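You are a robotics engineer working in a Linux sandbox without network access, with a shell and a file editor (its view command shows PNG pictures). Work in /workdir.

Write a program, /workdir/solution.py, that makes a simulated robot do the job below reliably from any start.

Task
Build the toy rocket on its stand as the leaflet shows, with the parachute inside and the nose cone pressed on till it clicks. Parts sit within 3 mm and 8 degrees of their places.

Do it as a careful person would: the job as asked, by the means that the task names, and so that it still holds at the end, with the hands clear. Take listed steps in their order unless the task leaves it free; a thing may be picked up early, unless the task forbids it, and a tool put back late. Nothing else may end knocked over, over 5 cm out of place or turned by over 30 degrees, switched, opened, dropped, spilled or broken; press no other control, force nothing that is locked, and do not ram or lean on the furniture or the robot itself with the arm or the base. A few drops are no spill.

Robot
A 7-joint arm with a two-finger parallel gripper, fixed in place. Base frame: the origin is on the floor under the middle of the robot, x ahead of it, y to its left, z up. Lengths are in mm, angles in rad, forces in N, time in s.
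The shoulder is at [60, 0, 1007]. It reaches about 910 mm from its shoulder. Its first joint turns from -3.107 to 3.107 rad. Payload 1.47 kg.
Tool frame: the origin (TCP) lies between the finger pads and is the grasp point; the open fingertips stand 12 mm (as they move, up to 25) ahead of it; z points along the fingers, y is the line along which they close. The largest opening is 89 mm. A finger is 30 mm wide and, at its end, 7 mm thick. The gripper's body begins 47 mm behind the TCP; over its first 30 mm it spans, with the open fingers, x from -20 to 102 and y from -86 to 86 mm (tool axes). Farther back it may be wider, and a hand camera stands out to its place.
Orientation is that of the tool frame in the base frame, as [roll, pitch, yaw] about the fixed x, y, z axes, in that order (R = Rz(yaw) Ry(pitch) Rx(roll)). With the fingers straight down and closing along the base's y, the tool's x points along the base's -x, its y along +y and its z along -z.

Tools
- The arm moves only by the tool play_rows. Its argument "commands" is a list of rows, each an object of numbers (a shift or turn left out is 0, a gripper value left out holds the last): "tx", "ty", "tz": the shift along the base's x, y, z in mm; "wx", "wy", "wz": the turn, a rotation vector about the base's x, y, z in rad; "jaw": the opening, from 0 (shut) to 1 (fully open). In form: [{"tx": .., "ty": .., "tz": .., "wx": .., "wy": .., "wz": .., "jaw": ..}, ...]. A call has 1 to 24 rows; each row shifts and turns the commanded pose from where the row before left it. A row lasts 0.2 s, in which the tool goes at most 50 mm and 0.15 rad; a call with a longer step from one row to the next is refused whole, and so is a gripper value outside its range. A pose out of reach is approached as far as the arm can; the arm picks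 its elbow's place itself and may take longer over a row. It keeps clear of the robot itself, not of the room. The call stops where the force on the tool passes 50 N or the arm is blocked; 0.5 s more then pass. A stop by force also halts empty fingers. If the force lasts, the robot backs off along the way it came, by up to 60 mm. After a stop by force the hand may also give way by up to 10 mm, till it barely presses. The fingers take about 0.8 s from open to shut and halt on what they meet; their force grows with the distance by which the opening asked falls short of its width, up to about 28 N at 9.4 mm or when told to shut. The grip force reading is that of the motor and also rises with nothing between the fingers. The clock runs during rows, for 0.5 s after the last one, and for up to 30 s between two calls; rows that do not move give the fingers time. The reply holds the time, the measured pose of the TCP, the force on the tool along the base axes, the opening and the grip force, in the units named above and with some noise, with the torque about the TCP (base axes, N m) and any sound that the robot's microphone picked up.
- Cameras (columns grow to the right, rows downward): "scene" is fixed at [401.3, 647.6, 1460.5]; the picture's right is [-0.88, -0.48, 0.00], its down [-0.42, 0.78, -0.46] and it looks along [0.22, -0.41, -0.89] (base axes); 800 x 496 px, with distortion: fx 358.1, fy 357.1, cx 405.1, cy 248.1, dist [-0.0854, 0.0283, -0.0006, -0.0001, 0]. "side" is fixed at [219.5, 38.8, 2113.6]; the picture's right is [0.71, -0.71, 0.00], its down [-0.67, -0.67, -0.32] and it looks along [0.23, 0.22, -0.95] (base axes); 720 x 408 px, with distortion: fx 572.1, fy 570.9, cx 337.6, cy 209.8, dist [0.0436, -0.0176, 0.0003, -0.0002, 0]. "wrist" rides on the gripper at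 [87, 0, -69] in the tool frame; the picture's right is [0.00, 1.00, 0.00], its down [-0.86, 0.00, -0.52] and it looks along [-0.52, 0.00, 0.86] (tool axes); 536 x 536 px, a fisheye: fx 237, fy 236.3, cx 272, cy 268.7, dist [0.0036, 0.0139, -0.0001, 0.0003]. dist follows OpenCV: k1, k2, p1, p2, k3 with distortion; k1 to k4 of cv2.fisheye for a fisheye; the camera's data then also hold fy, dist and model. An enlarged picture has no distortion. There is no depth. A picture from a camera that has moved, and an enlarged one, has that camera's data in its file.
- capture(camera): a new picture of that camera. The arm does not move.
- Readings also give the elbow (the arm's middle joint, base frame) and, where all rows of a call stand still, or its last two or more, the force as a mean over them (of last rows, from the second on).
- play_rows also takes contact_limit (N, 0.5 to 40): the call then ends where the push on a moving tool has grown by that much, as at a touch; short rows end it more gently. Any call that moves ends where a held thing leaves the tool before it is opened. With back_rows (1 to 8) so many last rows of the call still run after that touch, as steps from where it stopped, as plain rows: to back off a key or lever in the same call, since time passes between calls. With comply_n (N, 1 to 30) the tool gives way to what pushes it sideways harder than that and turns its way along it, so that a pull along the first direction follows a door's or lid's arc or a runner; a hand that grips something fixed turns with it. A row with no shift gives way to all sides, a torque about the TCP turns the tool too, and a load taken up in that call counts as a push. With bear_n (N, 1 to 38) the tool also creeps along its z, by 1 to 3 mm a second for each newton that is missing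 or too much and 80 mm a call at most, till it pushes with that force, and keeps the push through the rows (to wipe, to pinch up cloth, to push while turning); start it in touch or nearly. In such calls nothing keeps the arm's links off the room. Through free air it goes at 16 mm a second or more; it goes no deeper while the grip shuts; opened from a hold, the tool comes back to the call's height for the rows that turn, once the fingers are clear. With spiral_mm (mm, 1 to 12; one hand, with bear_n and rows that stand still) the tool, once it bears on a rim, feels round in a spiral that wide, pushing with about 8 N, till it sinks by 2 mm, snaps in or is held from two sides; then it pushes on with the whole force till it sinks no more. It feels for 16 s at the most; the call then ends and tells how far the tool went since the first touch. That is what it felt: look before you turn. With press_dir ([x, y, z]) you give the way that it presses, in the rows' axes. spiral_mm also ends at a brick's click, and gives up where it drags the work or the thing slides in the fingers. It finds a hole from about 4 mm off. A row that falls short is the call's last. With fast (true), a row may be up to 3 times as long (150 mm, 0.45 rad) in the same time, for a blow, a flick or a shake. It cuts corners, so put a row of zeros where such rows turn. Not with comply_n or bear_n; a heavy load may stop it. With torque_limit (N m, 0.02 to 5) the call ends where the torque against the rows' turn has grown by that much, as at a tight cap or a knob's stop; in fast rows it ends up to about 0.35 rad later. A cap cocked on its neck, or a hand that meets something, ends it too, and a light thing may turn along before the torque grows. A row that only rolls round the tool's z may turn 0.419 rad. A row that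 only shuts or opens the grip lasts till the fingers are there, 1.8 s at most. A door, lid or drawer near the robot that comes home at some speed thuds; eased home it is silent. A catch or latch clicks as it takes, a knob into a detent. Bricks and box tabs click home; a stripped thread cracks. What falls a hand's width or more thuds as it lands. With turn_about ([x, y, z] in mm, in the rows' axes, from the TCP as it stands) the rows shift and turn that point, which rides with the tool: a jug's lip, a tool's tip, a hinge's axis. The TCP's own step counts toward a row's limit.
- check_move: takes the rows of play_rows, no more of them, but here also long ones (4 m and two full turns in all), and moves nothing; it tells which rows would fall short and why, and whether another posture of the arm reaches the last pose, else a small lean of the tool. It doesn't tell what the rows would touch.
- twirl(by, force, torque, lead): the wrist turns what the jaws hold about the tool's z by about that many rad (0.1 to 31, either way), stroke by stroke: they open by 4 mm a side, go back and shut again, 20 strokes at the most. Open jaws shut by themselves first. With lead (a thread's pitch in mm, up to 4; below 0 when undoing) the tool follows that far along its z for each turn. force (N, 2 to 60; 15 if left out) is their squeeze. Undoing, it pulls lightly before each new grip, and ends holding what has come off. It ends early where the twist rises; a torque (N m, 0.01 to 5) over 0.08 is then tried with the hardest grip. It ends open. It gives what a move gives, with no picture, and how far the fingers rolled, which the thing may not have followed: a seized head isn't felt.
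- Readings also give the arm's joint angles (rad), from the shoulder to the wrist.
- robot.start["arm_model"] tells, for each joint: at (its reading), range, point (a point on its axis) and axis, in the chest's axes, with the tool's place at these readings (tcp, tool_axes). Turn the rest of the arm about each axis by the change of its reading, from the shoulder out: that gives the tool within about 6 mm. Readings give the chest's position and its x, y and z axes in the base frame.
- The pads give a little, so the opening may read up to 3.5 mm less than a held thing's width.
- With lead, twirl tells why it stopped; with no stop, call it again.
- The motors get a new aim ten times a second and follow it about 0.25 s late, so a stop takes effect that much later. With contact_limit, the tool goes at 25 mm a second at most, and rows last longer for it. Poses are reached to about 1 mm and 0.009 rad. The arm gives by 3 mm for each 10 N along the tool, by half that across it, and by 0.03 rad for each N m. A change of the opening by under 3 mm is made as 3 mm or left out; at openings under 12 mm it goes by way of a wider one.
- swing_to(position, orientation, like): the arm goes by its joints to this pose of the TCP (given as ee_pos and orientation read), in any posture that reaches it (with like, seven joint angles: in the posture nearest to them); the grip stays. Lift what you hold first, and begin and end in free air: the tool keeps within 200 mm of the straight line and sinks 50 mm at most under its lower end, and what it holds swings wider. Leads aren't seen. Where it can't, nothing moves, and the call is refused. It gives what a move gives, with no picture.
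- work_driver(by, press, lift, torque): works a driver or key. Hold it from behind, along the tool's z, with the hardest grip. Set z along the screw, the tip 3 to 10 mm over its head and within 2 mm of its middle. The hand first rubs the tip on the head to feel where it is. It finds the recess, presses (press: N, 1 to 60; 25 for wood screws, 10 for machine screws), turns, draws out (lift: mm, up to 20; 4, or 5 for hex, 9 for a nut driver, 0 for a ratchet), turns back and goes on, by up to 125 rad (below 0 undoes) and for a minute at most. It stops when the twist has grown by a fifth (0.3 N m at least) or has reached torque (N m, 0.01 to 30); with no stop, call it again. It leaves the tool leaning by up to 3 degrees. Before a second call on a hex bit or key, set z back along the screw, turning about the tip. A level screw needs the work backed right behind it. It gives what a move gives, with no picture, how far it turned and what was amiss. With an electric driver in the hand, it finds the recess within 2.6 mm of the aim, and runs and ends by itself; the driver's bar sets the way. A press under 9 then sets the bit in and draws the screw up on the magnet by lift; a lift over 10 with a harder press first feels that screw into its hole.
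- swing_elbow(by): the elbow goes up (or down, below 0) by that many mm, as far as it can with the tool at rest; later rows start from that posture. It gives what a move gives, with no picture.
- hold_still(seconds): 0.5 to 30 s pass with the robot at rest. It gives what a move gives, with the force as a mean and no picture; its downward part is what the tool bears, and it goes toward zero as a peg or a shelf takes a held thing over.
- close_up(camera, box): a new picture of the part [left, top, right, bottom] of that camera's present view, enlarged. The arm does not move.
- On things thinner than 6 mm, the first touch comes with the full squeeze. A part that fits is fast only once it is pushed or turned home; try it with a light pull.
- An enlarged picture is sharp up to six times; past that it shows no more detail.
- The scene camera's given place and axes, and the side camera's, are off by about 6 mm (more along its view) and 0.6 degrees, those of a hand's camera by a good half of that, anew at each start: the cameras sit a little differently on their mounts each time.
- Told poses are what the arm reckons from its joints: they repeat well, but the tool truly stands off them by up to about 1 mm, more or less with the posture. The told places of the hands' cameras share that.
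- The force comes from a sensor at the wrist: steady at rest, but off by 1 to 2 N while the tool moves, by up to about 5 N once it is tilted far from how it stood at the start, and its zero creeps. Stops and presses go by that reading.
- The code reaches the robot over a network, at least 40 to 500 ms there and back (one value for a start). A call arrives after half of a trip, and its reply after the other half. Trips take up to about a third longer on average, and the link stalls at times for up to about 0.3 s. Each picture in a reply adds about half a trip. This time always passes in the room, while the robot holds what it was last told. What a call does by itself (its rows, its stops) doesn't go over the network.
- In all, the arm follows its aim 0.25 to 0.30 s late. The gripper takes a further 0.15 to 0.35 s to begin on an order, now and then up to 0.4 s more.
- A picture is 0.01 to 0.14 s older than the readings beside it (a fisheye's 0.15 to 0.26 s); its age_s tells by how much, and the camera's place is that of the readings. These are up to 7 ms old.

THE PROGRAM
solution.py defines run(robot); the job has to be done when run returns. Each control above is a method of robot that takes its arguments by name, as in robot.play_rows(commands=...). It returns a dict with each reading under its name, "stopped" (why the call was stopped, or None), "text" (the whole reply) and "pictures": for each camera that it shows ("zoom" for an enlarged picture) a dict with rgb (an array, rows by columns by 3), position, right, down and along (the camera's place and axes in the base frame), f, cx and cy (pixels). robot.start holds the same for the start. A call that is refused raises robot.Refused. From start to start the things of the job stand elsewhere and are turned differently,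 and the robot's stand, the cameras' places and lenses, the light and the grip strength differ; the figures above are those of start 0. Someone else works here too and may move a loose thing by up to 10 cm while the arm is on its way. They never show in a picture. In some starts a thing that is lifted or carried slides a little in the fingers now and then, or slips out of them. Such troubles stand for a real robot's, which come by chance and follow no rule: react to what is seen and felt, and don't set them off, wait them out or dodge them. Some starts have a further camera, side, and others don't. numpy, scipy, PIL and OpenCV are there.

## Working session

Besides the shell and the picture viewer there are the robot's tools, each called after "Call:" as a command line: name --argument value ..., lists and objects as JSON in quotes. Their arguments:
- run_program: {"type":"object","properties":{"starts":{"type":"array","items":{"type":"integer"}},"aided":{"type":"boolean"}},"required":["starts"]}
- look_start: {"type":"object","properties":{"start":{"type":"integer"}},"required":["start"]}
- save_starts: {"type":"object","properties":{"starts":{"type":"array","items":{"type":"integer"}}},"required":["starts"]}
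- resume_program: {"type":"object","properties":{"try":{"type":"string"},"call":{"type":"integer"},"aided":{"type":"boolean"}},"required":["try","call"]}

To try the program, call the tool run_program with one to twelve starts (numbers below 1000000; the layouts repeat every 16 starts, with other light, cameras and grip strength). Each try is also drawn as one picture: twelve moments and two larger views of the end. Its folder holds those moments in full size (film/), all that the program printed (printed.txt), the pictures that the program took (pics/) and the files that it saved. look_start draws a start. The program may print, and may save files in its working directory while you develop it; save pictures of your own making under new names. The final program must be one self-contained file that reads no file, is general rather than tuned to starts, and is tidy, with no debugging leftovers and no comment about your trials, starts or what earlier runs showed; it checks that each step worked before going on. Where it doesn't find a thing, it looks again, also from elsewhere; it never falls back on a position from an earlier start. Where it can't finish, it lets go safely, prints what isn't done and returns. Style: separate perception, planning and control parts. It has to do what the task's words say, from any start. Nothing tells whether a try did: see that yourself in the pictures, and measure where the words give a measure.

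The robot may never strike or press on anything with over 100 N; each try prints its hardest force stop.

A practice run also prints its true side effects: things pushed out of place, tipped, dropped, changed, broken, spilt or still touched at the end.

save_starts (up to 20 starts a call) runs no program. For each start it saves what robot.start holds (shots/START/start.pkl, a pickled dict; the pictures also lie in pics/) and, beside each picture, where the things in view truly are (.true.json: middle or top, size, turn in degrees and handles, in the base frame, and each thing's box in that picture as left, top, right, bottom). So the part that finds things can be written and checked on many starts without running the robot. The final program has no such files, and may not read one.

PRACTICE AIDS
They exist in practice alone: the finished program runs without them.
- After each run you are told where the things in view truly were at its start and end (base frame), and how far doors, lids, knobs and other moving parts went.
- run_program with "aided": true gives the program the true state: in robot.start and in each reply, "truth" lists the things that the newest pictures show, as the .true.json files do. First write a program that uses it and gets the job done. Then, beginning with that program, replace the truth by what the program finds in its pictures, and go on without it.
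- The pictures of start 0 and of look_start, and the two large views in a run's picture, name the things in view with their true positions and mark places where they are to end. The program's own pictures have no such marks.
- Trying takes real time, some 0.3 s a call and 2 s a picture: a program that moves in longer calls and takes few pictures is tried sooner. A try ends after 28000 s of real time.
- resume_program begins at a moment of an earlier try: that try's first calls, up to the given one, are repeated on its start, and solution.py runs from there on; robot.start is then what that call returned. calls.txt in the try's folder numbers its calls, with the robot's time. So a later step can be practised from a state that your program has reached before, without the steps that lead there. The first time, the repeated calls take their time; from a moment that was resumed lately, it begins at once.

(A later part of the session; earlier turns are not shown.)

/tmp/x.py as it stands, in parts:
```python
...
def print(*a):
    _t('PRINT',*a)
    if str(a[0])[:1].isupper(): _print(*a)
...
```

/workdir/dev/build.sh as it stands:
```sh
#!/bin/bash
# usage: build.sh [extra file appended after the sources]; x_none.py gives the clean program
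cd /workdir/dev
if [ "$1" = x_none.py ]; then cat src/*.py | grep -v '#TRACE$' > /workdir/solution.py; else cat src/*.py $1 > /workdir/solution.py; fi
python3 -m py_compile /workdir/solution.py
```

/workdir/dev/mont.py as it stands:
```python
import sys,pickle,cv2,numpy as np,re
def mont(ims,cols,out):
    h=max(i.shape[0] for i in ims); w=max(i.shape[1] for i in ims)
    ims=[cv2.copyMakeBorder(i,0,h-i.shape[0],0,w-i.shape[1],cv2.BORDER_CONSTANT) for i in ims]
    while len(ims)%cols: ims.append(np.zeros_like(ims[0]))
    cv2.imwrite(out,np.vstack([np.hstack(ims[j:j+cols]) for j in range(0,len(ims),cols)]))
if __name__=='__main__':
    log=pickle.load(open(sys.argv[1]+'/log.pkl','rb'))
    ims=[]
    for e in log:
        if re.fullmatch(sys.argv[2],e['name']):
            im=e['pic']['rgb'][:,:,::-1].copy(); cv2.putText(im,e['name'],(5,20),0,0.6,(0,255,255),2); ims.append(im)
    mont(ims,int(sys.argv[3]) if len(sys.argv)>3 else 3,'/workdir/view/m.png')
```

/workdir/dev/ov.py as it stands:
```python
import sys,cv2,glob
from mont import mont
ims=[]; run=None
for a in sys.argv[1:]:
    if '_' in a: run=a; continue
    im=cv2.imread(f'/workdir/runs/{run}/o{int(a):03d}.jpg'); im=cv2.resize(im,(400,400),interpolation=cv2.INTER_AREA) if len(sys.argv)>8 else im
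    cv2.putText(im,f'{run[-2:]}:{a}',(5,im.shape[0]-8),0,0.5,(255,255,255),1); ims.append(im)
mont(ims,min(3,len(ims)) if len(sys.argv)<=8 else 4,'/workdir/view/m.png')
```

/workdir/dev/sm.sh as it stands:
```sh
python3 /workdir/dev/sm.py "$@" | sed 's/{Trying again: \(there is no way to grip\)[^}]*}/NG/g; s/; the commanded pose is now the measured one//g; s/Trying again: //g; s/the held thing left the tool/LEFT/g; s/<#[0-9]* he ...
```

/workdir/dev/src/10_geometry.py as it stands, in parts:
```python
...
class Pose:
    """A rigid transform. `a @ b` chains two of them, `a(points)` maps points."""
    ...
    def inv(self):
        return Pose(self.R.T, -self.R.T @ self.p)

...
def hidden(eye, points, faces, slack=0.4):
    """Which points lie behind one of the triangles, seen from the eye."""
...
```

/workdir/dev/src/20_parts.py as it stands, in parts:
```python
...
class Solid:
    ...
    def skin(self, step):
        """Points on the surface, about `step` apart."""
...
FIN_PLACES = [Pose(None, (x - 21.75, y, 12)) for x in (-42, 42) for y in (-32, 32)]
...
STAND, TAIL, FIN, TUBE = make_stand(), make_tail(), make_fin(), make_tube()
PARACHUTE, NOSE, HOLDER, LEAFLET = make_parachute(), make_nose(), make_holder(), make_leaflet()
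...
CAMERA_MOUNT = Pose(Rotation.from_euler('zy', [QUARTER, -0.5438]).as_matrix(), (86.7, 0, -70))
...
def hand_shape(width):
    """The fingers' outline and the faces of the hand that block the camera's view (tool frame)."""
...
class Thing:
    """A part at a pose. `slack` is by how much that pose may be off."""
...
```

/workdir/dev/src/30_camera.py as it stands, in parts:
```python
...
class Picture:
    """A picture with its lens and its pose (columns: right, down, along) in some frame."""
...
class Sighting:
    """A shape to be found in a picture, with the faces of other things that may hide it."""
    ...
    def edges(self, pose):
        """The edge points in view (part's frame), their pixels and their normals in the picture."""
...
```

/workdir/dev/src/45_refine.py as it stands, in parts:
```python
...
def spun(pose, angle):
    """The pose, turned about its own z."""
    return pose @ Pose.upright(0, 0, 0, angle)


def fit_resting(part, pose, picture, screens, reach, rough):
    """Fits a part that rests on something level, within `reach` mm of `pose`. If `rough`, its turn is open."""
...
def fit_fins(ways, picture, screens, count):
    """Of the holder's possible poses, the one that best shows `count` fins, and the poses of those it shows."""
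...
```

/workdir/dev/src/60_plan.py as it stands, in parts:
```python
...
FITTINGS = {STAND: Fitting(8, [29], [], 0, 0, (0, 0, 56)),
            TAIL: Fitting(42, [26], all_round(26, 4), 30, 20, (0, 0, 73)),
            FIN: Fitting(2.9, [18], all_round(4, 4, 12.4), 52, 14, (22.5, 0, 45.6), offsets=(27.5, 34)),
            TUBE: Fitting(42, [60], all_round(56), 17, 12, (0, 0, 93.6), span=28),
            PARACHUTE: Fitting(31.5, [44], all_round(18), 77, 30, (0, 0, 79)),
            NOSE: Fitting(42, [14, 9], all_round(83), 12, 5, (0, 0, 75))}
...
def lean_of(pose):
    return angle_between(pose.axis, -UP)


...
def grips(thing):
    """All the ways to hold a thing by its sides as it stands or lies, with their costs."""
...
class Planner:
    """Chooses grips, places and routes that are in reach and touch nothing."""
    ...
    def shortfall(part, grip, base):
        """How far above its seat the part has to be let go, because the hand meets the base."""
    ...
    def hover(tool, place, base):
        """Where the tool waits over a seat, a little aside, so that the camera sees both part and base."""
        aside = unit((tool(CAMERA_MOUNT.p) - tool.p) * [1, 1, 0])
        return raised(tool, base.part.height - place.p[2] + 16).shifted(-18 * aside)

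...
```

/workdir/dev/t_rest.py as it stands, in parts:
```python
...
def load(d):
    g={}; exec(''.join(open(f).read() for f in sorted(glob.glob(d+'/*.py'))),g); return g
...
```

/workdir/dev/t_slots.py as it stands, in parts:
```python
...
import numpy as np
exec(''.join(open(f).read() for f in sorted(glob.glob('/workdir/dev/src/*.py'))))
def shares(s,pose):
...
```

Call:
run_program --starts '[9,5,10,13]'

```text
start 9: the program ran to its end; ended at 1984 s after 1158 calls; force stops 0; side effects: rocket fin3 on the floor; picture: runs/028_start9/film.png
truly, at the start (base frame, mm): rocket stand middle [598.0, 228.0, 768.0], turned -166.0 degrees; tail section middle [311.0, 374.0, 776.0], turned 8.0 degrees; rocket fin middle [722.0, 44.0, 778.0], turned -60.0 degrees; rocket fin middle [777.0, 76.0, 778.0], turned -60.0 degrees; rocket fin middle [763.0, -29.0, 778.0], turned -60.0 degrees; rocket fin middle [819.0, 3.0, 778.0], turned -60.0 degrees; body tube middle [357.0, 438.0, 787.0], turned -126.0 degrees; rolled parachute middle [492.0, 553.0, 771.0], turned 12.0 degrees; nose cone middle [511.0, 361.0, 759.0], turned -85.0 degrees
truly, at the end (base frame, mm): rocket stand middle [598.0, 228.0, 768.0], turned -166.0 degrees; tail section middle [597.0, 228.0, 802.0], turned 14.0 degrees; rocket fin middle [451.0, 264.0, 766.0], turned 34.0 degrees; rocket fin middle [738.0, 45.0, 764.0], turned 176.0 degrees; rocket fin middle [778.0, 5.0, 755.0], turned -36.0 degrees; rocket fin middle [469.0, -550.0, 3.0], turned 169.0 degrees; body tube middle [357.0, 438.0, 787.0], turned -126.0 degrees; rolled parachute middle [492.0, 553.0, 771.0], turned 12.0 degrees; nose cone middle [511.0, 361.0, 759.0], turned -85.0 degrees
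Trying again: the tail section was DROPPED
Trying again: the fin was DROPPED
Trying again: the fin was DROPPED
Trying again: the fin is not where it was
Trying again: the fin is not where it was
Trying again: the fin slipped out of the fingers
Trying again: the fin was DROPPED
Trying again: the fin is not where it was
Trying again: the tail section is not where it was
Trying again: the tail section is not where it was
Trying again: the tail section is not where it was
Trying again: the tail section is not where it was
Trying again: the tail section is not where it was
Trying again: the fin did not go into its slot
Trying again: the tail section is not where it was
Trying again: the fin did not go into its slot
Trying again: the tail section is not where it was
Trying again: a move was stopped: stopped in row 6: the force on the tool changed by as much as was asked; the commanded pose now lies on the row's line, as far along as the tool got
Trying again: a move was stopped: stopped in row 5: the force on the tool changed by as much as was asked; the commanded pose now lies on the row's line, as far along as the tool got
Trying again: the fin did not go into its slot
Trying again: the fin did not go into its slot
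Trying again: the fin did not go into its slot
Trying again: the fin did not go into its slot
Trying again: the fin did not go into its slot
Trying again: the fin did not go into its slot
Trying again: the fin did not go into its slot
Trying again: the fin did not go into its slot
Trying again: the fin did not go into its slot
Trying again: the fin did not go into its slot
Trying again: the fin did not go into its slot
Giving up: the fin did not go into its slot
Not fitted: fin, fin, fin, fin, body tube, parachute, nose cone

start 5: the program ran to its end; ended at 1394 s after 692 calls; force stops 0; side effects: none; picture: runs/028_start5/film.png
truly, at the start (base frame, mm): rocket stand middle [474.0, 331.0, 768.0], turned -142.0 degrees; tail section middle [383.0, 604.0, 776.0], turned 114.0 degrees; rocket fin middle [516.0, 25.0, 778.0], turned -25.0 degrees; rocket fin middle [542.0, 83.0, 778.0], turned -25.0 degrees; rocket fin middle [592.0, -10.0, 778.0], turned -25.0 degrees; rocket fin middle [619.0, 49.0, 778.0], turned -25.0 degrees; body tube middle [407.0, 464.0, 787.0], turned 100.0 degrees; rolled parachute middle [662.0, 252.0, 771.0], turned 134.0 degrees; nose cone middle [365.0, 262.0, 759.0], turned 131.0 degrees; fin holder middle [566.0, 37.0, 752.0], turned -25.0 degrees
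truly, at the end (base frame, mm): rocket stand middle [474.0, 331.0, 768.0], turned -142.0 degrees; tail section middle [474.0, 331.0, 802.0], turned 126.0 degrees; rocket fin middle [610.0, 6.0, 761.0], turned 86.0 degrees; rocket fin middle [453.0, 361.0, 796.0], turned 125.0 degrees; rocket fin middle [496.0, 302.0, 796.0], turned -52.0 degrees; rocket fin middle [445.0, 310.0, 795.0], turned -144.0 degrees; body tube middle [407.0, 464.0, 787.0], turned 100.0 degrees; rolled parachute middle [662.0, 252.0, 771.0], turned 134.0 degrees; nose cone middle [365.0, 262.0, 759.0], turned 131.0 degrees; fin holder middle [566.0, 37.0, 752.0], turned -25.0 degrees
Trying again: the tail section was DROPPED
Trying again: the fin was DROPPED
Trying again: the fin was DROPPED
Trying again: the fin was DROPPED
Trying again: the fin was DROPPED
Trying again: the fin is not where it was
Trying again: the fin is not where it was
Trying again: the fin is not where it was
Trying again: the fin is not where it was
Trying again: the fin is not where it was
Trying again: the fin is not where it was
Trying again: the fin is not where it was
Trying again: the fin is not where it was
Trying again: the fin is not where it was
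Trying again: the fin is not where it was
Trying again: the fin is not where it was
Trying again: the fin is not where it was
Trying again: the fin is not where it was
Trying again: the fin is not where it was
Trying again: the fin is not where it was
Trying again: the fin is not where it was
Trying again: the fin is not where it was
Trying again: the fin is not where it was
Trying again: the fin is not where it was
Trying again: the fin is not where it was
Trying again: the fin is not where it was
Trying again: the fin is not where it was
Trying again: the fin is not where it was
Trying again: the fin is not where it was
Trying again: the fin is not where it was
Giving up: the fin is not where it was
Not fitted: fin, body tube, parachute, nose cone

start 10: the program ran to its end; ended at 1765 s after 1056 calls; force stops 0; side effects: none; picture: runs/028_start10/film.png
truly, at the start (base frame, mm): rocket stand middle [405.0, 414.0, 768.0], turned -115.0 degrees; tail section middle [261.0, 459.0, 776.0], turned -151.0 degrees; rocket fin middle [633.0, 332.0, 778.0], turned -62.0 degrees; rocket fin middle [690.0, 361.0, 778.0], turned -62.0 degrees; rocket fin middle [672.0, 257.0, 778.0], turned -62.0 degrees; rocket fin middle [728.0, 287.0, 778.0], turned -62.0 degrees; body tube middle [317.0, 573.0, 787.0], turned -154.0 degrees; rolled parachute middle [599.0, 215.0, 771.0], turned 100.0 degrees; nose cone middle [569.0, 415.0, 759.0], turned 161.0 degrees; fin holder middle [680.0, 310.0, 752.0], turned -62.0 degrees
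truly, at the end (base frame, mm): rocket stand middle [405.0, 414.0, 768.0], turned -115.0 degrees; tail section middle [405.0, 413.0, 802.0], turned -115.0 degrees; rocket fin middle [438.0, 398.0, 795.0], turned -25.0 degrees; rocket fin middle [390.0, 381.0, 795.0], turned -115.0 degrees; rocket fin middle [373.0, 429.0, 795.0], turned 155.0 degrees; rocket fin middle [421.0, 446.0, 796.0], turned 65.0 degrees; body tube middle [406.0, 413.0, 869.0], turned -150.0 degrees; rolled parachute middle [408.0, 413.0, 871.0], turned 138.0 degrees; nose cone middle [406.0, 413.0, 942.0], turned 35.0 degrees
Trying again: the tail section was DROPPED
Trying again: the tail section could not be gripped where it was
Trying again: the fin was DROPPED
Trying again: the fin was DROPPED
Trying again: the fin was DROPPED
Trying again: the fin was DROPPED
Trying again: the fingers did not close on the fin
Trying again: the fin has slid in the fingers
Trying again: the body tube was DROPPED
Trying again: the parachute was DROPPED
Trying again: the nose cone was DROPPED
Trying again: the nose cone is not where it was
The rocket is built.

start 13: the program ran to its end; ended at 1808 s after 989 calls; force stops 0; side effects: none; picture: runs/028_start13/film.png
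truly, at the start (base frame, mm): rocket stand middle [488.0, 422.0, 768.0], turned -36.0 degrees; tail section middle [543.0, 124.0, 776.0], turned -52.0 degrees; rocket fin middle [700.0, 63.0, 778.0], turned -7.0 degrees; rocket fin middle [708.0, 126.0, 778.0], turned -7.0 degrees; rocket fin middle [783.0, 52.0, 778.0], turned -7.0 degrees; rocket fin middle [792.0, 115.0, 778.0], turned -7.0 degrees; body tube middle [554.0, 237.0, 787.0], turned -1.0 degrees; rolled parachute middle [359.0, 393.0, 771.0], turned -137.0 degrees; nose cone middle [651.0, 369.0, 760.0], turned -83.0 degrees
truly, at the end (base frame, mm): rocket stand middle [488.0, 422.0, 768.0], turned -36.0 degrees; tail section middle [488.0, 422.0, 802.0], turned -38.0 degrees; rocket fin middle [516.0, 399.0, 796.0], turned -43.0 degrees; rocket fin middle [460.0, 445.0, 795.0], turned 141.0 degrees; rocket fin middle [466.0, 394.0, 796.0], turned -128.0 degrees; rocket fin middle [511.0, 451.0, 795.0], turned 53.0 degrees; body tube middle [489.0, 422.0, 869.0], turned 102.0 degrees; rolled parachute middle [487.0, 422.0, 871.0], turned -11.0 degrees; nose cone middle [489.0, 422.0, 942.0], turned -63.0 degrees
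Trying again: the tail section was DROPPED
Trying again: the fin was DROPPED
Trying again: the fin was DROPPED
Trying again: the fin was DROPPED
Trying again: the fin was DROPPED
Trying again: the fin has slid in the fingers
Trying again: the fin could not be gripped where it was
Trying again: the fin is not where it was
Trying again: the fin slipped out of the fingers
Trying again: the fin slipped out of the fingers
Trying again: the body tube was DROPPED
Trying again: the parachute was DROPPED
Trying again: the fingers did not close on the parachute
Trying again: the nose cone was DROPPED
The rocket is built.
```

```bash
cd /workdir/dev && bash build.sh x_none.py; W=9000 bash sm.sh 028 5 | sed 's/.*DROPPED}//' | cut -c1-900; echo; grep -v '^#' ../runs/028_start5/trace.txt | tail -42 | head -24 | cut -c1-160
```

```text
 | fin: FIT o052 fin 0.28 {the fin is not where it was} | fin: FIT o055 fin 0.33 {the fin is not where it was} {put_down} n6 L0.6 F8/5 h0.6 | fin: n8 L0.7 F5/3 h0.2 | fin: GE51 3/90 r584 {put_down} HELD o091 0.83 [-1.5, 0.2, 2.2] [0.0, -0.01, -0.01] GE48 58/32 r560 {put_down} n6 L0.4 F7/2 h-0.4 | fin: FIT o109 fin 0.38 {the fin is not where it was} | fin: FIT o112 fin 0.32 {the fin is not where it was} FIT o115 fin 0.30 {the fin is not where it was} FIT o118 fin 0.19 {the fin is not where it was} FIT o121 fin 0.33 {the fin is not where it was} FIT o124 fin 0.10 {the fin is not where it was} FIT o127 fin 0.29 {the fin is not where it was} FIT o130 fin 0.28 {the fin is not where it was} FIT o133 fin 0.25 {the fin is not where it was} FIT o136 fin 0.25 {the fin is not where it was} FIT o139 fin 0.27 {the fin is not where it was} FIT o142 fin 0.35 {the fin is not where it was} FIT o145 fin 0

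  fit  fin share 0.71 at [570.3, 0.0, 751.9] yaw -22.8 axis [-0.0, 0.001, 1.0] moved [-1.1, 0.0, 0.0]
  fit  fin share 0.51 at [592.2, 53.2, 751.8] yaw -21.1 axis [-0.0, 0.0, 1.0] moved [-5.8, -5.0, -0.0]
  grip fin S 6/6 r532
>> pick fin
>> travel
  fit o172 fin share 0.27 at [569.1, -1.0, 752.0] yaw -21.8 axis [0.0, 0.0, 1.0] moved [-1.1, -1.0, 0.0]
PRINT Trying again: the fin is not where it was
>> advance fin tail section
>> park
>> fetch fin tail section
>> inspect fin holder
>> travel
  view o173 fin h 0.91/1.0 stand 0.94/0.6 nose  0.77/0.9 parac 0.63/0.7
  fit o174 fin holder share 0.99 at [566.4, 37.6, 739.7] yaw -24.5 axis [-0.0, 0.0, 1.0] moved [0.2, 0.0, -0.3]
  fit  fin share 0.39 at [502.8, 31.7, 751.7] yaw -27.1 axis [-0.0, 0.0, 1.0] moved [7.7, -3.3, 0.0]
  fit  fin share 0.38 at [527.4, 85.6, 751.7] yaw -20.9 axis [0.0, 0.0, 1.0] moved [5.7, -7.6, 0.0]
  fit  fin share 0.65 at [570.0, 0.5, 751.7] yaw -23.4 axis [-0.0, 0.0, 1.0] moved [-1.5, 0.4, 0.0]
  fit  fin share 0.46 at [592.6, 53.6, 751.7] yaw -22.0 axis [-0.0, 0.0, 1.0] moved [-5.5, -4.8, -0.0]
  grip fin S 18/18 r532
>> pick fin
>> travel
  fit o175 fin share 0.37 at [569.2, -1.6, 752.0] yaw -24.7 axis [-0.0, -0.0, 1.0] moved [-0.8, -2.1, -0.0]
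PRINT Trying again: the fin is not where it was
>> advance fin tail section
```

```bash
cd /workdir/dev && W=5200 bash sm.sh 028 9 | sed 's/{locate fin} //g; s/the tail section is not where it was/TNW/g; s/the fin did not go into its slot/NOSLOT/g'
```

```text
028_start9 | tail: <#28 heard: thud> {the tail section was DROPPED} | tail: {locate tail section} FALLEN o012 0.82 z761 [-0.95,-0.3,0.0] G S 36/54 r459 {put_down} HELD o017 0.82 [0.1, 0.5, -0.2] [0.02, 0.02, 0.02] L0.1 F7/2 h0.1 | fin: <#116 heard: thud> {the fin was DROPPED} | fin: FALLEN o034 0.87 z777 [1.0,-0.0,0.01] {the fin was DROPPED} FALLEN o040 0.82 z759 [-0.26,-0.9,-0.36] FIT o042 fin 0.43 {the fin is not where it was} | fin: FIT o045 fin 0.42 {the fin is not where it was} {put_down} <#192 heard: thud stopped in row 5: LEFT> <#193 heard: thud, thud> {the fin SLIP} | fin: FALLEN o057 0.54 z782 [0.02,-0.01,1.0] <#222 heard: thud> {the fin was DROPPED} | fin: FALLEN o066 0.78 z770 [0.66,0.75,-0.01] FALLEN o069 0.88 z755 [-0.04,-1.0,0.01] FIT o073 fin 0.43 {the fin is not where it was} | fin: FIT o076 fin 0.62 HELD o078 0.89 [-2.3, 0.0, 1.3] [0.0, -0.01, -0.0] FIT o079 tail 0.00 {TNW} | fin: FIT o084 tail 0.00 {TNW} FIT o089 tail 0.00 {TNW} FIT o094 tail 0.00 {TNW} FIT o099 tail 0.00 {TNW} {NOSLOT} | fin: FIT o107 tail 0.00 {TNW} | fin: {NOSLOT} | fin: HELD o113 0.74 [-0.1, 0.0, 0.1] [0.0, 0.04, -0.0] FIT o115 tail 0.00 {TNW} | fin: {a move was stopped: stopped in row 6: the force on the tool changed by as much as was asked; the commanded pose now } | fin: {a move was stopped: stopped in row 5: the force on the tool changed by as much as was asked; the commanded pose now } | fin: FIT o126 tail 0.66 {NOSLOT} | fin: {Giving up: NOSLOT} {put_down} {Not fitted: fin, fin, fin, fin, body tube, parachute, nose cone}
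```

```bash
cd /workdir/dev && python3 ov.py 028_start5 174 175 028_start9 40 42 57 66 73 76 77 78 79 126
```

```text
(no output)
```

View /workdir/view/m.png

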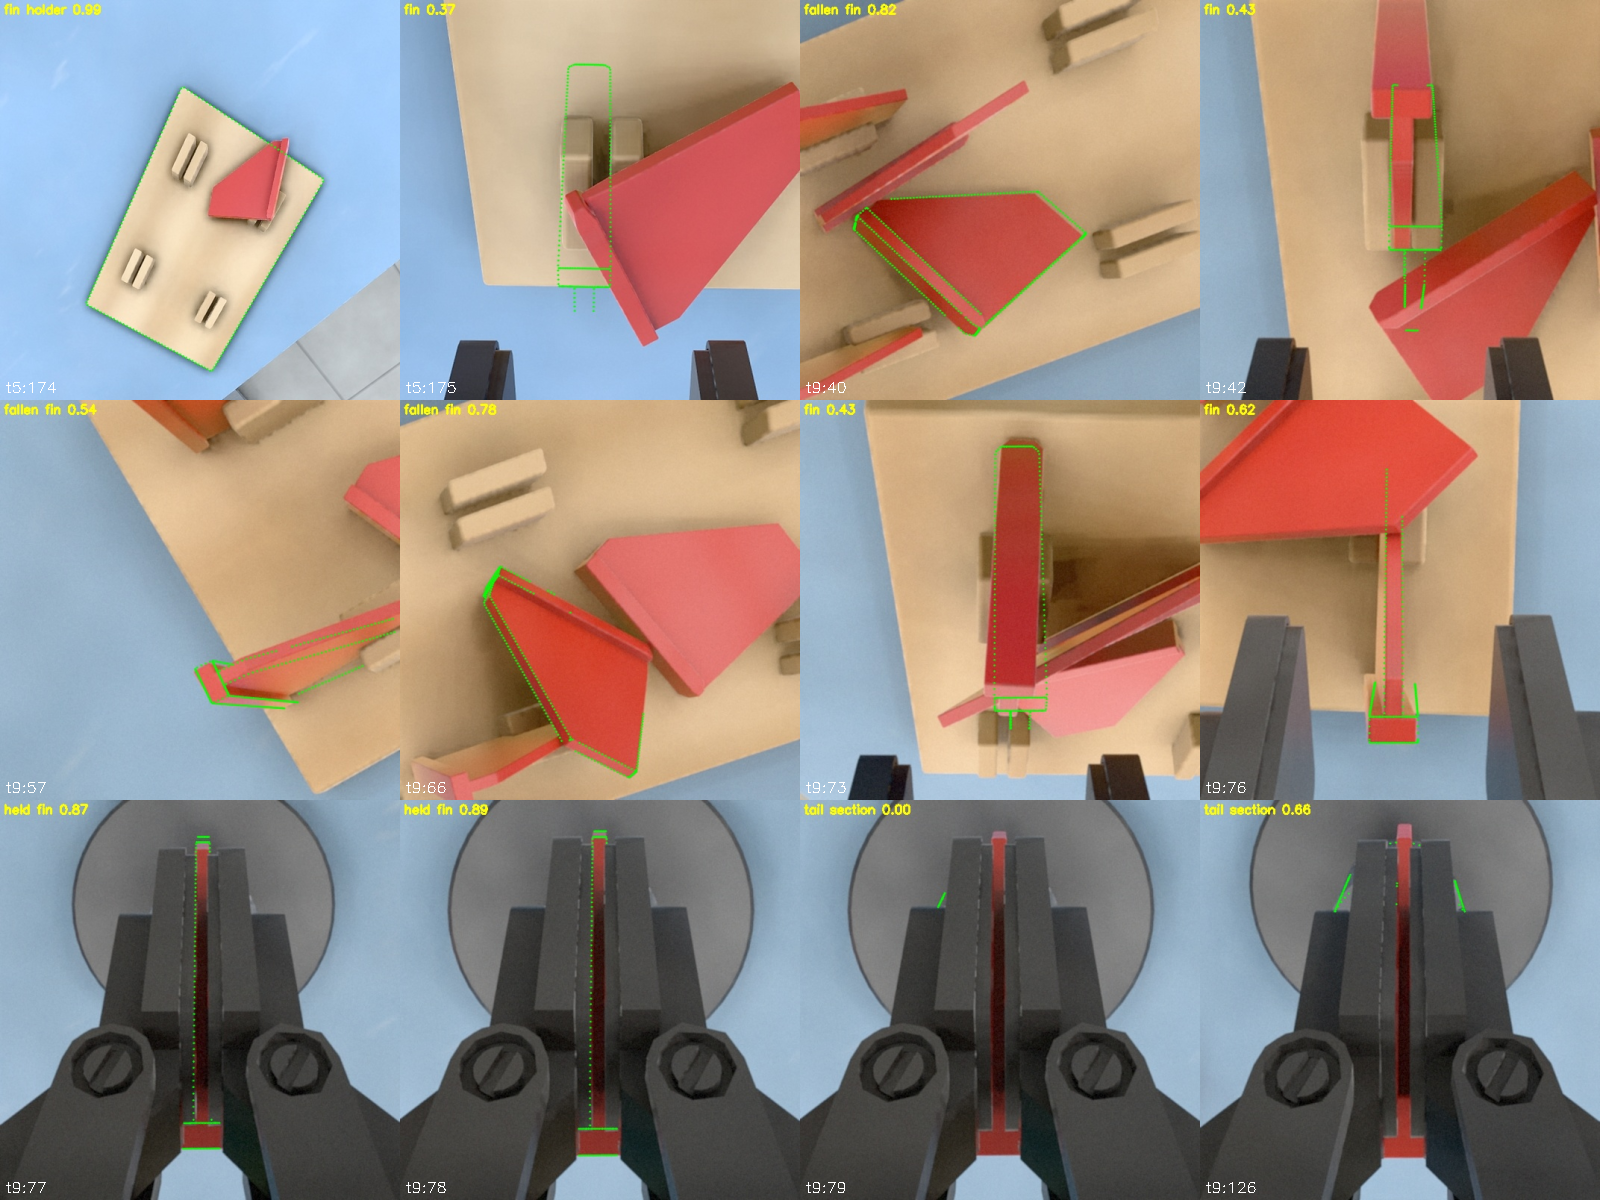

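```bash
cd /workdir/dev && grep -n -B14 -A2 "^#193" ../runs/028_start9/trace.txt | cut -c1-175; cat > /tmp/tf.py <<'EOF'
import sys,pickle,glob,re
import numpy as np
exec(''.join(open(f).read() for f in sorted(glob.glob('/workdir/dev/src/*.py'))))
tot=0; cnt=[]
for d in sorted(glob.glob('/workdir/runs/02[0-9]_start*')):
    try: L=open(d+'/trace.txt').read()
    except: continue
    o=[]
    for a,b,sh in re.findall(r'held (o\d+) fin.*\n  fit (o\d+) tail section share (\S+)',L):
        k=pickle.load(open(f'{d}/{a}.pkl','rb')); r=pickle.load(open(f'{d}/{b}.pkl','rb')); off=Pose(*k['out']); tot+=1
        n=len(Sighting(TAIL.shape,Picture(r['data'],Pose(*r['cam'])),r['screens']).edges(Pose(*r['pose']))[0]); cnt.append(n)
        if off.R[0,0]>0 or n<200: o.append(f"{b}:{'T' if off.R[0,0]>0 else 'B'}{math.degrees(math.asin(off.R[0,2])):.0f}/n{n}/{sh}")
    if o: print(d[-11:],*o[:7])
print(tot,np.percentile(cnt,[5,10,25,50]))
EOF
python3 /tmp/tf.py
```

```text
326-#182 t373 swing_to 0 [0.0, 0.0, 0.0]   -> [774.7, 43.7, 861.8] F [0.0, -0.5, 0.2] w 12.8 q [0.2, 0.9, -0.1, 1.1, -0.2, 1.0, 1.1] | 
327-#183 t375 play_rows 6 [0.0, 0.0, -25.0]   -> [774.9, 43.7, 836.5] F [0.2, -0.5, 0.8] w 12.8 q [0.2, 0.9, -0.1, 1.1, -0.2, 1.0, 1.1] | 
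328-  fit o050 fin share 0.95 at [785.2, 30.2, 752.4] yaw 112.4 axis [-0.641, 0.767, -0.003] moved [0.0, -0.5, -0.0]
329-#185 t377 play_rows 1 [-0.5, -0.1, -0.2]   -> [774.0, 43.7, 837.1] F [-0.1, -0.2, 0.8] w 12.8 q [0.2, 0.9, -0.1, 1.1, -0.2, 1.0, 1.1] | 
330-#186 t379 play_rows 6 [4.1, -4.9, -23.5] {'contact_limit': 6}  -> [778.4, 38.4, 813.1] F [-0.3, -0.1, 0.7] w 12.8 q [0.2, 1.0, -0.1, 1.1, -0.2, 0.9, 1.1] | 
331-#187 t381 play_rows 1 [0.0, 0.0, 0.0]  [0.0] -> [778.3, 38.5, 813.0] F [-0.1, -0.2, 0.7] w 3.2 q [0.2, 1.0, -0.1, 1.1, -0.2, 0.9, 1.1] | 
332-#188 t383 play_rows 6 [0.0, 0.0, 30.0]   -> [778.1, 38.2, 843.2] F [0.1, -0.1, 0.3] w 3.2 q [0.2, 0.9, -0.1, 1.1, -0.2, 1.0, 1.1] | 
333->> park
334->> put_down
335->> travel
336-#189 t385 play_rows 6 [0.0, 0.0, 84.0]   -> [778.0, 38.9, 927.0] F [0.6, -0.1, 0.4] w 3.2 q [0.2, 0.9, -0.1, 0.9, -0.2, 1.2, 1.0] | 
337-#190 t390 play_rows 17 [-301.0, 224.5, 0.2]   -> [477.4, 262.7, 927.5] F [0.6, -0.6, 0.1] w 3.2 q [-0.0, 0.2, 0.4, 2.0, 0.4, 1.1, -0.3] | 
338-#191 t392 swing_to 0 [0.0, 0.0, 0.0]   -> [477.6, 262.9, 927.4] F [0.0, -0.6, -0.5] w 3.2 q [0.4, 0.2, -0.0, 2.0, 0.4, 1.1, -0.4] | 
339-#192 t393 play_rows 7 [0.0, 0.0, -100.0]   -> [476.4, 263.2, 834.1] F [-0.3, -0.7, -0.8] w 0.0 q [0.4, 0.3, 0.0, 2.1, 0.5, 0.9, -0.5] | heard: thud stopped in row 5: the h
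340:#193 t395 hold_stil 0 [0.0, 0.0, 0.0] {'seconds': 1.0}  -> [476.2, 263.0, 834.5] F [0.2, -0.2, 0.1] w 0.0 q [0.4, 0.3, 0.0, 2.1, 0.5, 0.9, -0.5] | heard: thud, thud
341-PRINT Trying again: the fin slipped out of the fingers
342-#194 t397 play_rows 5 [6.6, -9.7, 27.6] {'contact_limit': 10}  -> [482.7, 253.6, 861.6] F [0.0, -0.5, 0.2] w 0.0 q [0.4, 0.3, 0.0, 2.0, 0.5, 1.0, -0.5] | 
/021_start2 o118:B77/n20/0.89 o121:B77/n20/0.86
024_start12 o123:T-1/n293/0.95
027_start45 o042:T-1/n304/0.95
/028_start9 o079:T32/n13/0.00 o084:T32/n7/0.00 o089:T31/n2/0.00 o094:T29/n6/0.00 o099:T29/n13/0.00 o104:T29/n16/0.95 o107:T29/n26/0.00
224 [ 30.15  42.2  304.   370.  ]
```

```bash
cd /workdir/dev && cat > /tmp/vis.py <<'EOF'
import glob
import numpy as np
exec(''.join(open(f).read() for f in sorted(glob.glob('/workdir/dev/src/*.py'))))
for part,bp,lying in ((FIN,TAIL,0),(TAIL,STAND,0),(TUBE,TAIL,0),(PARACHUTE,TUBE,0),(NOSE,TUBE,0),(NOSE,TUBE,1)):
    base=Thing(bp,Pose()); res={}
    t=Thing(part,Pose(None,(0,0,740))@part.rests[lying])
    for c,g in grips(t):
        if Planner.shortfall(part,g.shut,base) is None or (part is not NOSE and lean_of(g.shut)>.65): continue
        key=(g.style[0],round(g.style[4],1),round(math.degrees(g.style[3])))
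        if key in res: continue
        seat=FITTINGS[part].places[0]; tool=Planner.hover(seat@g.shut,seat,base)
        faces=np.concatenate([tool(hand_shape(g.width).faces),(tool@g.shut.inv())(part.shape.faces)])
        top=bp.skin[bp.skin[:,2]>bp.height-20]
        res[key]=1-hidden(tool(CAMERA_MOUNT.p),top,faces).mean()
    for k0 in sorted({k[:2] for k in res}):
        if part is FIN or k0[1]==0: print(part.name[:4],lying,k0,' '.join(f'{k[2]}:{v:.2f}' for k,v in sorted(res.items()) if k[:2]==k0))
EOF
python3 /tmp/vis.py; cat > /tmp/sl2.py <<'EOF'
import sys,pickle,glob,re
import numpy as np
exec(''.join(open(f).read() for f in sorted(glob.glob('/workdir/dev/src/*.py'))))
good=[];bad=[]
for d in sorted(glob.glob('/workdir/runs/02[57]_start*'))+['/workdir/runs/028_start5']:
    L=open(d+'/trace.txt').read()
    for i,n in enumerate(re.findall(r'fit (o\d+) fin holder share',L)):
        k=pickle.load(open(f'{d}/{n}.pkl','rb'))
        pic=Picture(k['data'],Pose(*k['cam'])); pose=Pose(*k['out'])
        way,fins=fit_fins([pose,spun(pose,math.pi)] if i==0 else [pose],pic,[k['screens'][0]],4)
        ch=[k['screens'][0],way(HOLDER.shape.faces)]
        sh=[fit_resting(FIN,way@pl,pic,ch,2,False)[1] for pl in FIN_PLACES if any(np.linalg.norm(f.p-(way@pl).p)<10 for f in fins)]
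        (bad if '028' in d and i>8 else good).extend(sh)
print(np.sort(good)[:14].round(2),len(good)); print(np.sort(bad).round(2))
EOF
python3 /tmp/sl2.py
```

```text
fin 0 (27.5, np.float64(0.0)) -36:0.00 -30:0.04 -24:0.07 -18:0.15 -12:0.19 -6:0.30 0:0.41 6:0.61 12:0.80 18:0.85 24:0.85 30:0.91 36:0.93
fin 0 (27.5, np.float64(3.1)) -36:1.00 -30:1.00 -24:1.00 -18:1.00 -12:1.00 -6:1.00 0:1.00 6:1.00 12:1.00 18:1.00 24:1.00 30:1.00 36:1.00
fin 0 (34, np.float64(0.0)) -36:0.00 -30:0.00 -24:0.04 -18:0.07 -12:0.15 -6:0.19 0:0.31 6:0.46 12:0.78 18:0.85 24:0.91 30:0.91 36:0.94
fin 0 (34, np.float64(3.1)) -36:1.00 -30:1.00 -24:1.00 -18:1.00 -12:1.00 -6:1.00 0:1.00 6:1.00 12:1.00 18:1.00 24:1.00 30:1.00 36:1.00
tail 0 (0, np.float64(0.0)) -36:0.41 -30:0.46 -24:0.62 -18:0.78 -12:0.92 -6:0.97 0:1.00 6:1.00 12:1.00 18:1.00 24:1.00 30:1.00 36:1.00
body 0 (0, 0) -36:0.56 -30:0.56 -24:0.59 -18:0.69 -12:0.72 -6:0.72 0:0.80 6:0.89 12:0.91 18:0.91 24:0.98 30:0.98 36:1.00
para 0 (0, 0) -36:0.74 -30:0.74 -24:0.74 -18:0.78 -12:0.83 -6:0.83 0:0.91 6:0.91 12:0.96 18:0.96 24:1.00 30:1.00 36:1.00
nose 0 (0, 0) -42:0.50 -36:0.59 -30:0.61 -24:0.74 -18:0.74 -12:0.78 -6:0.83 0:0.87 6:0.96 12:0.96 18:1.00 24:1.00 30:1.00 36:1.00 42:1.00
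nose 1 (0, 0) -126:0.22 -120:0.13 -114:0.22 -108:0.35 -102:0.41 -96:0.46 -90:0.46 -84:0.50 -78:0.54 -72:0.74 -66:0.61 -60:0.59 -54:0.54 -48:0.39 48:1.00 54:1.00 60:1.00 66:1.00 72:1.00 78:1.00 84:1.00 90:1.00 96:1.00 102:1.00 108:1.00
[0.63 0.65 0.66 0.66 0.78 0.87 0.88 0.88 0.88 0.88 0.88 0.89 0.89 0.89] 262
[0.58 0.59 0.6  0.62 0.63 0.64 0.65 0.65 0.66 0.66 0.66 0.66 0.66 0.66
 0.67 0.67 0.68 0.68 0.68 0.69 0.7  0.7  0.71 0.71 0.71 0.73 0.74 0.78]
```

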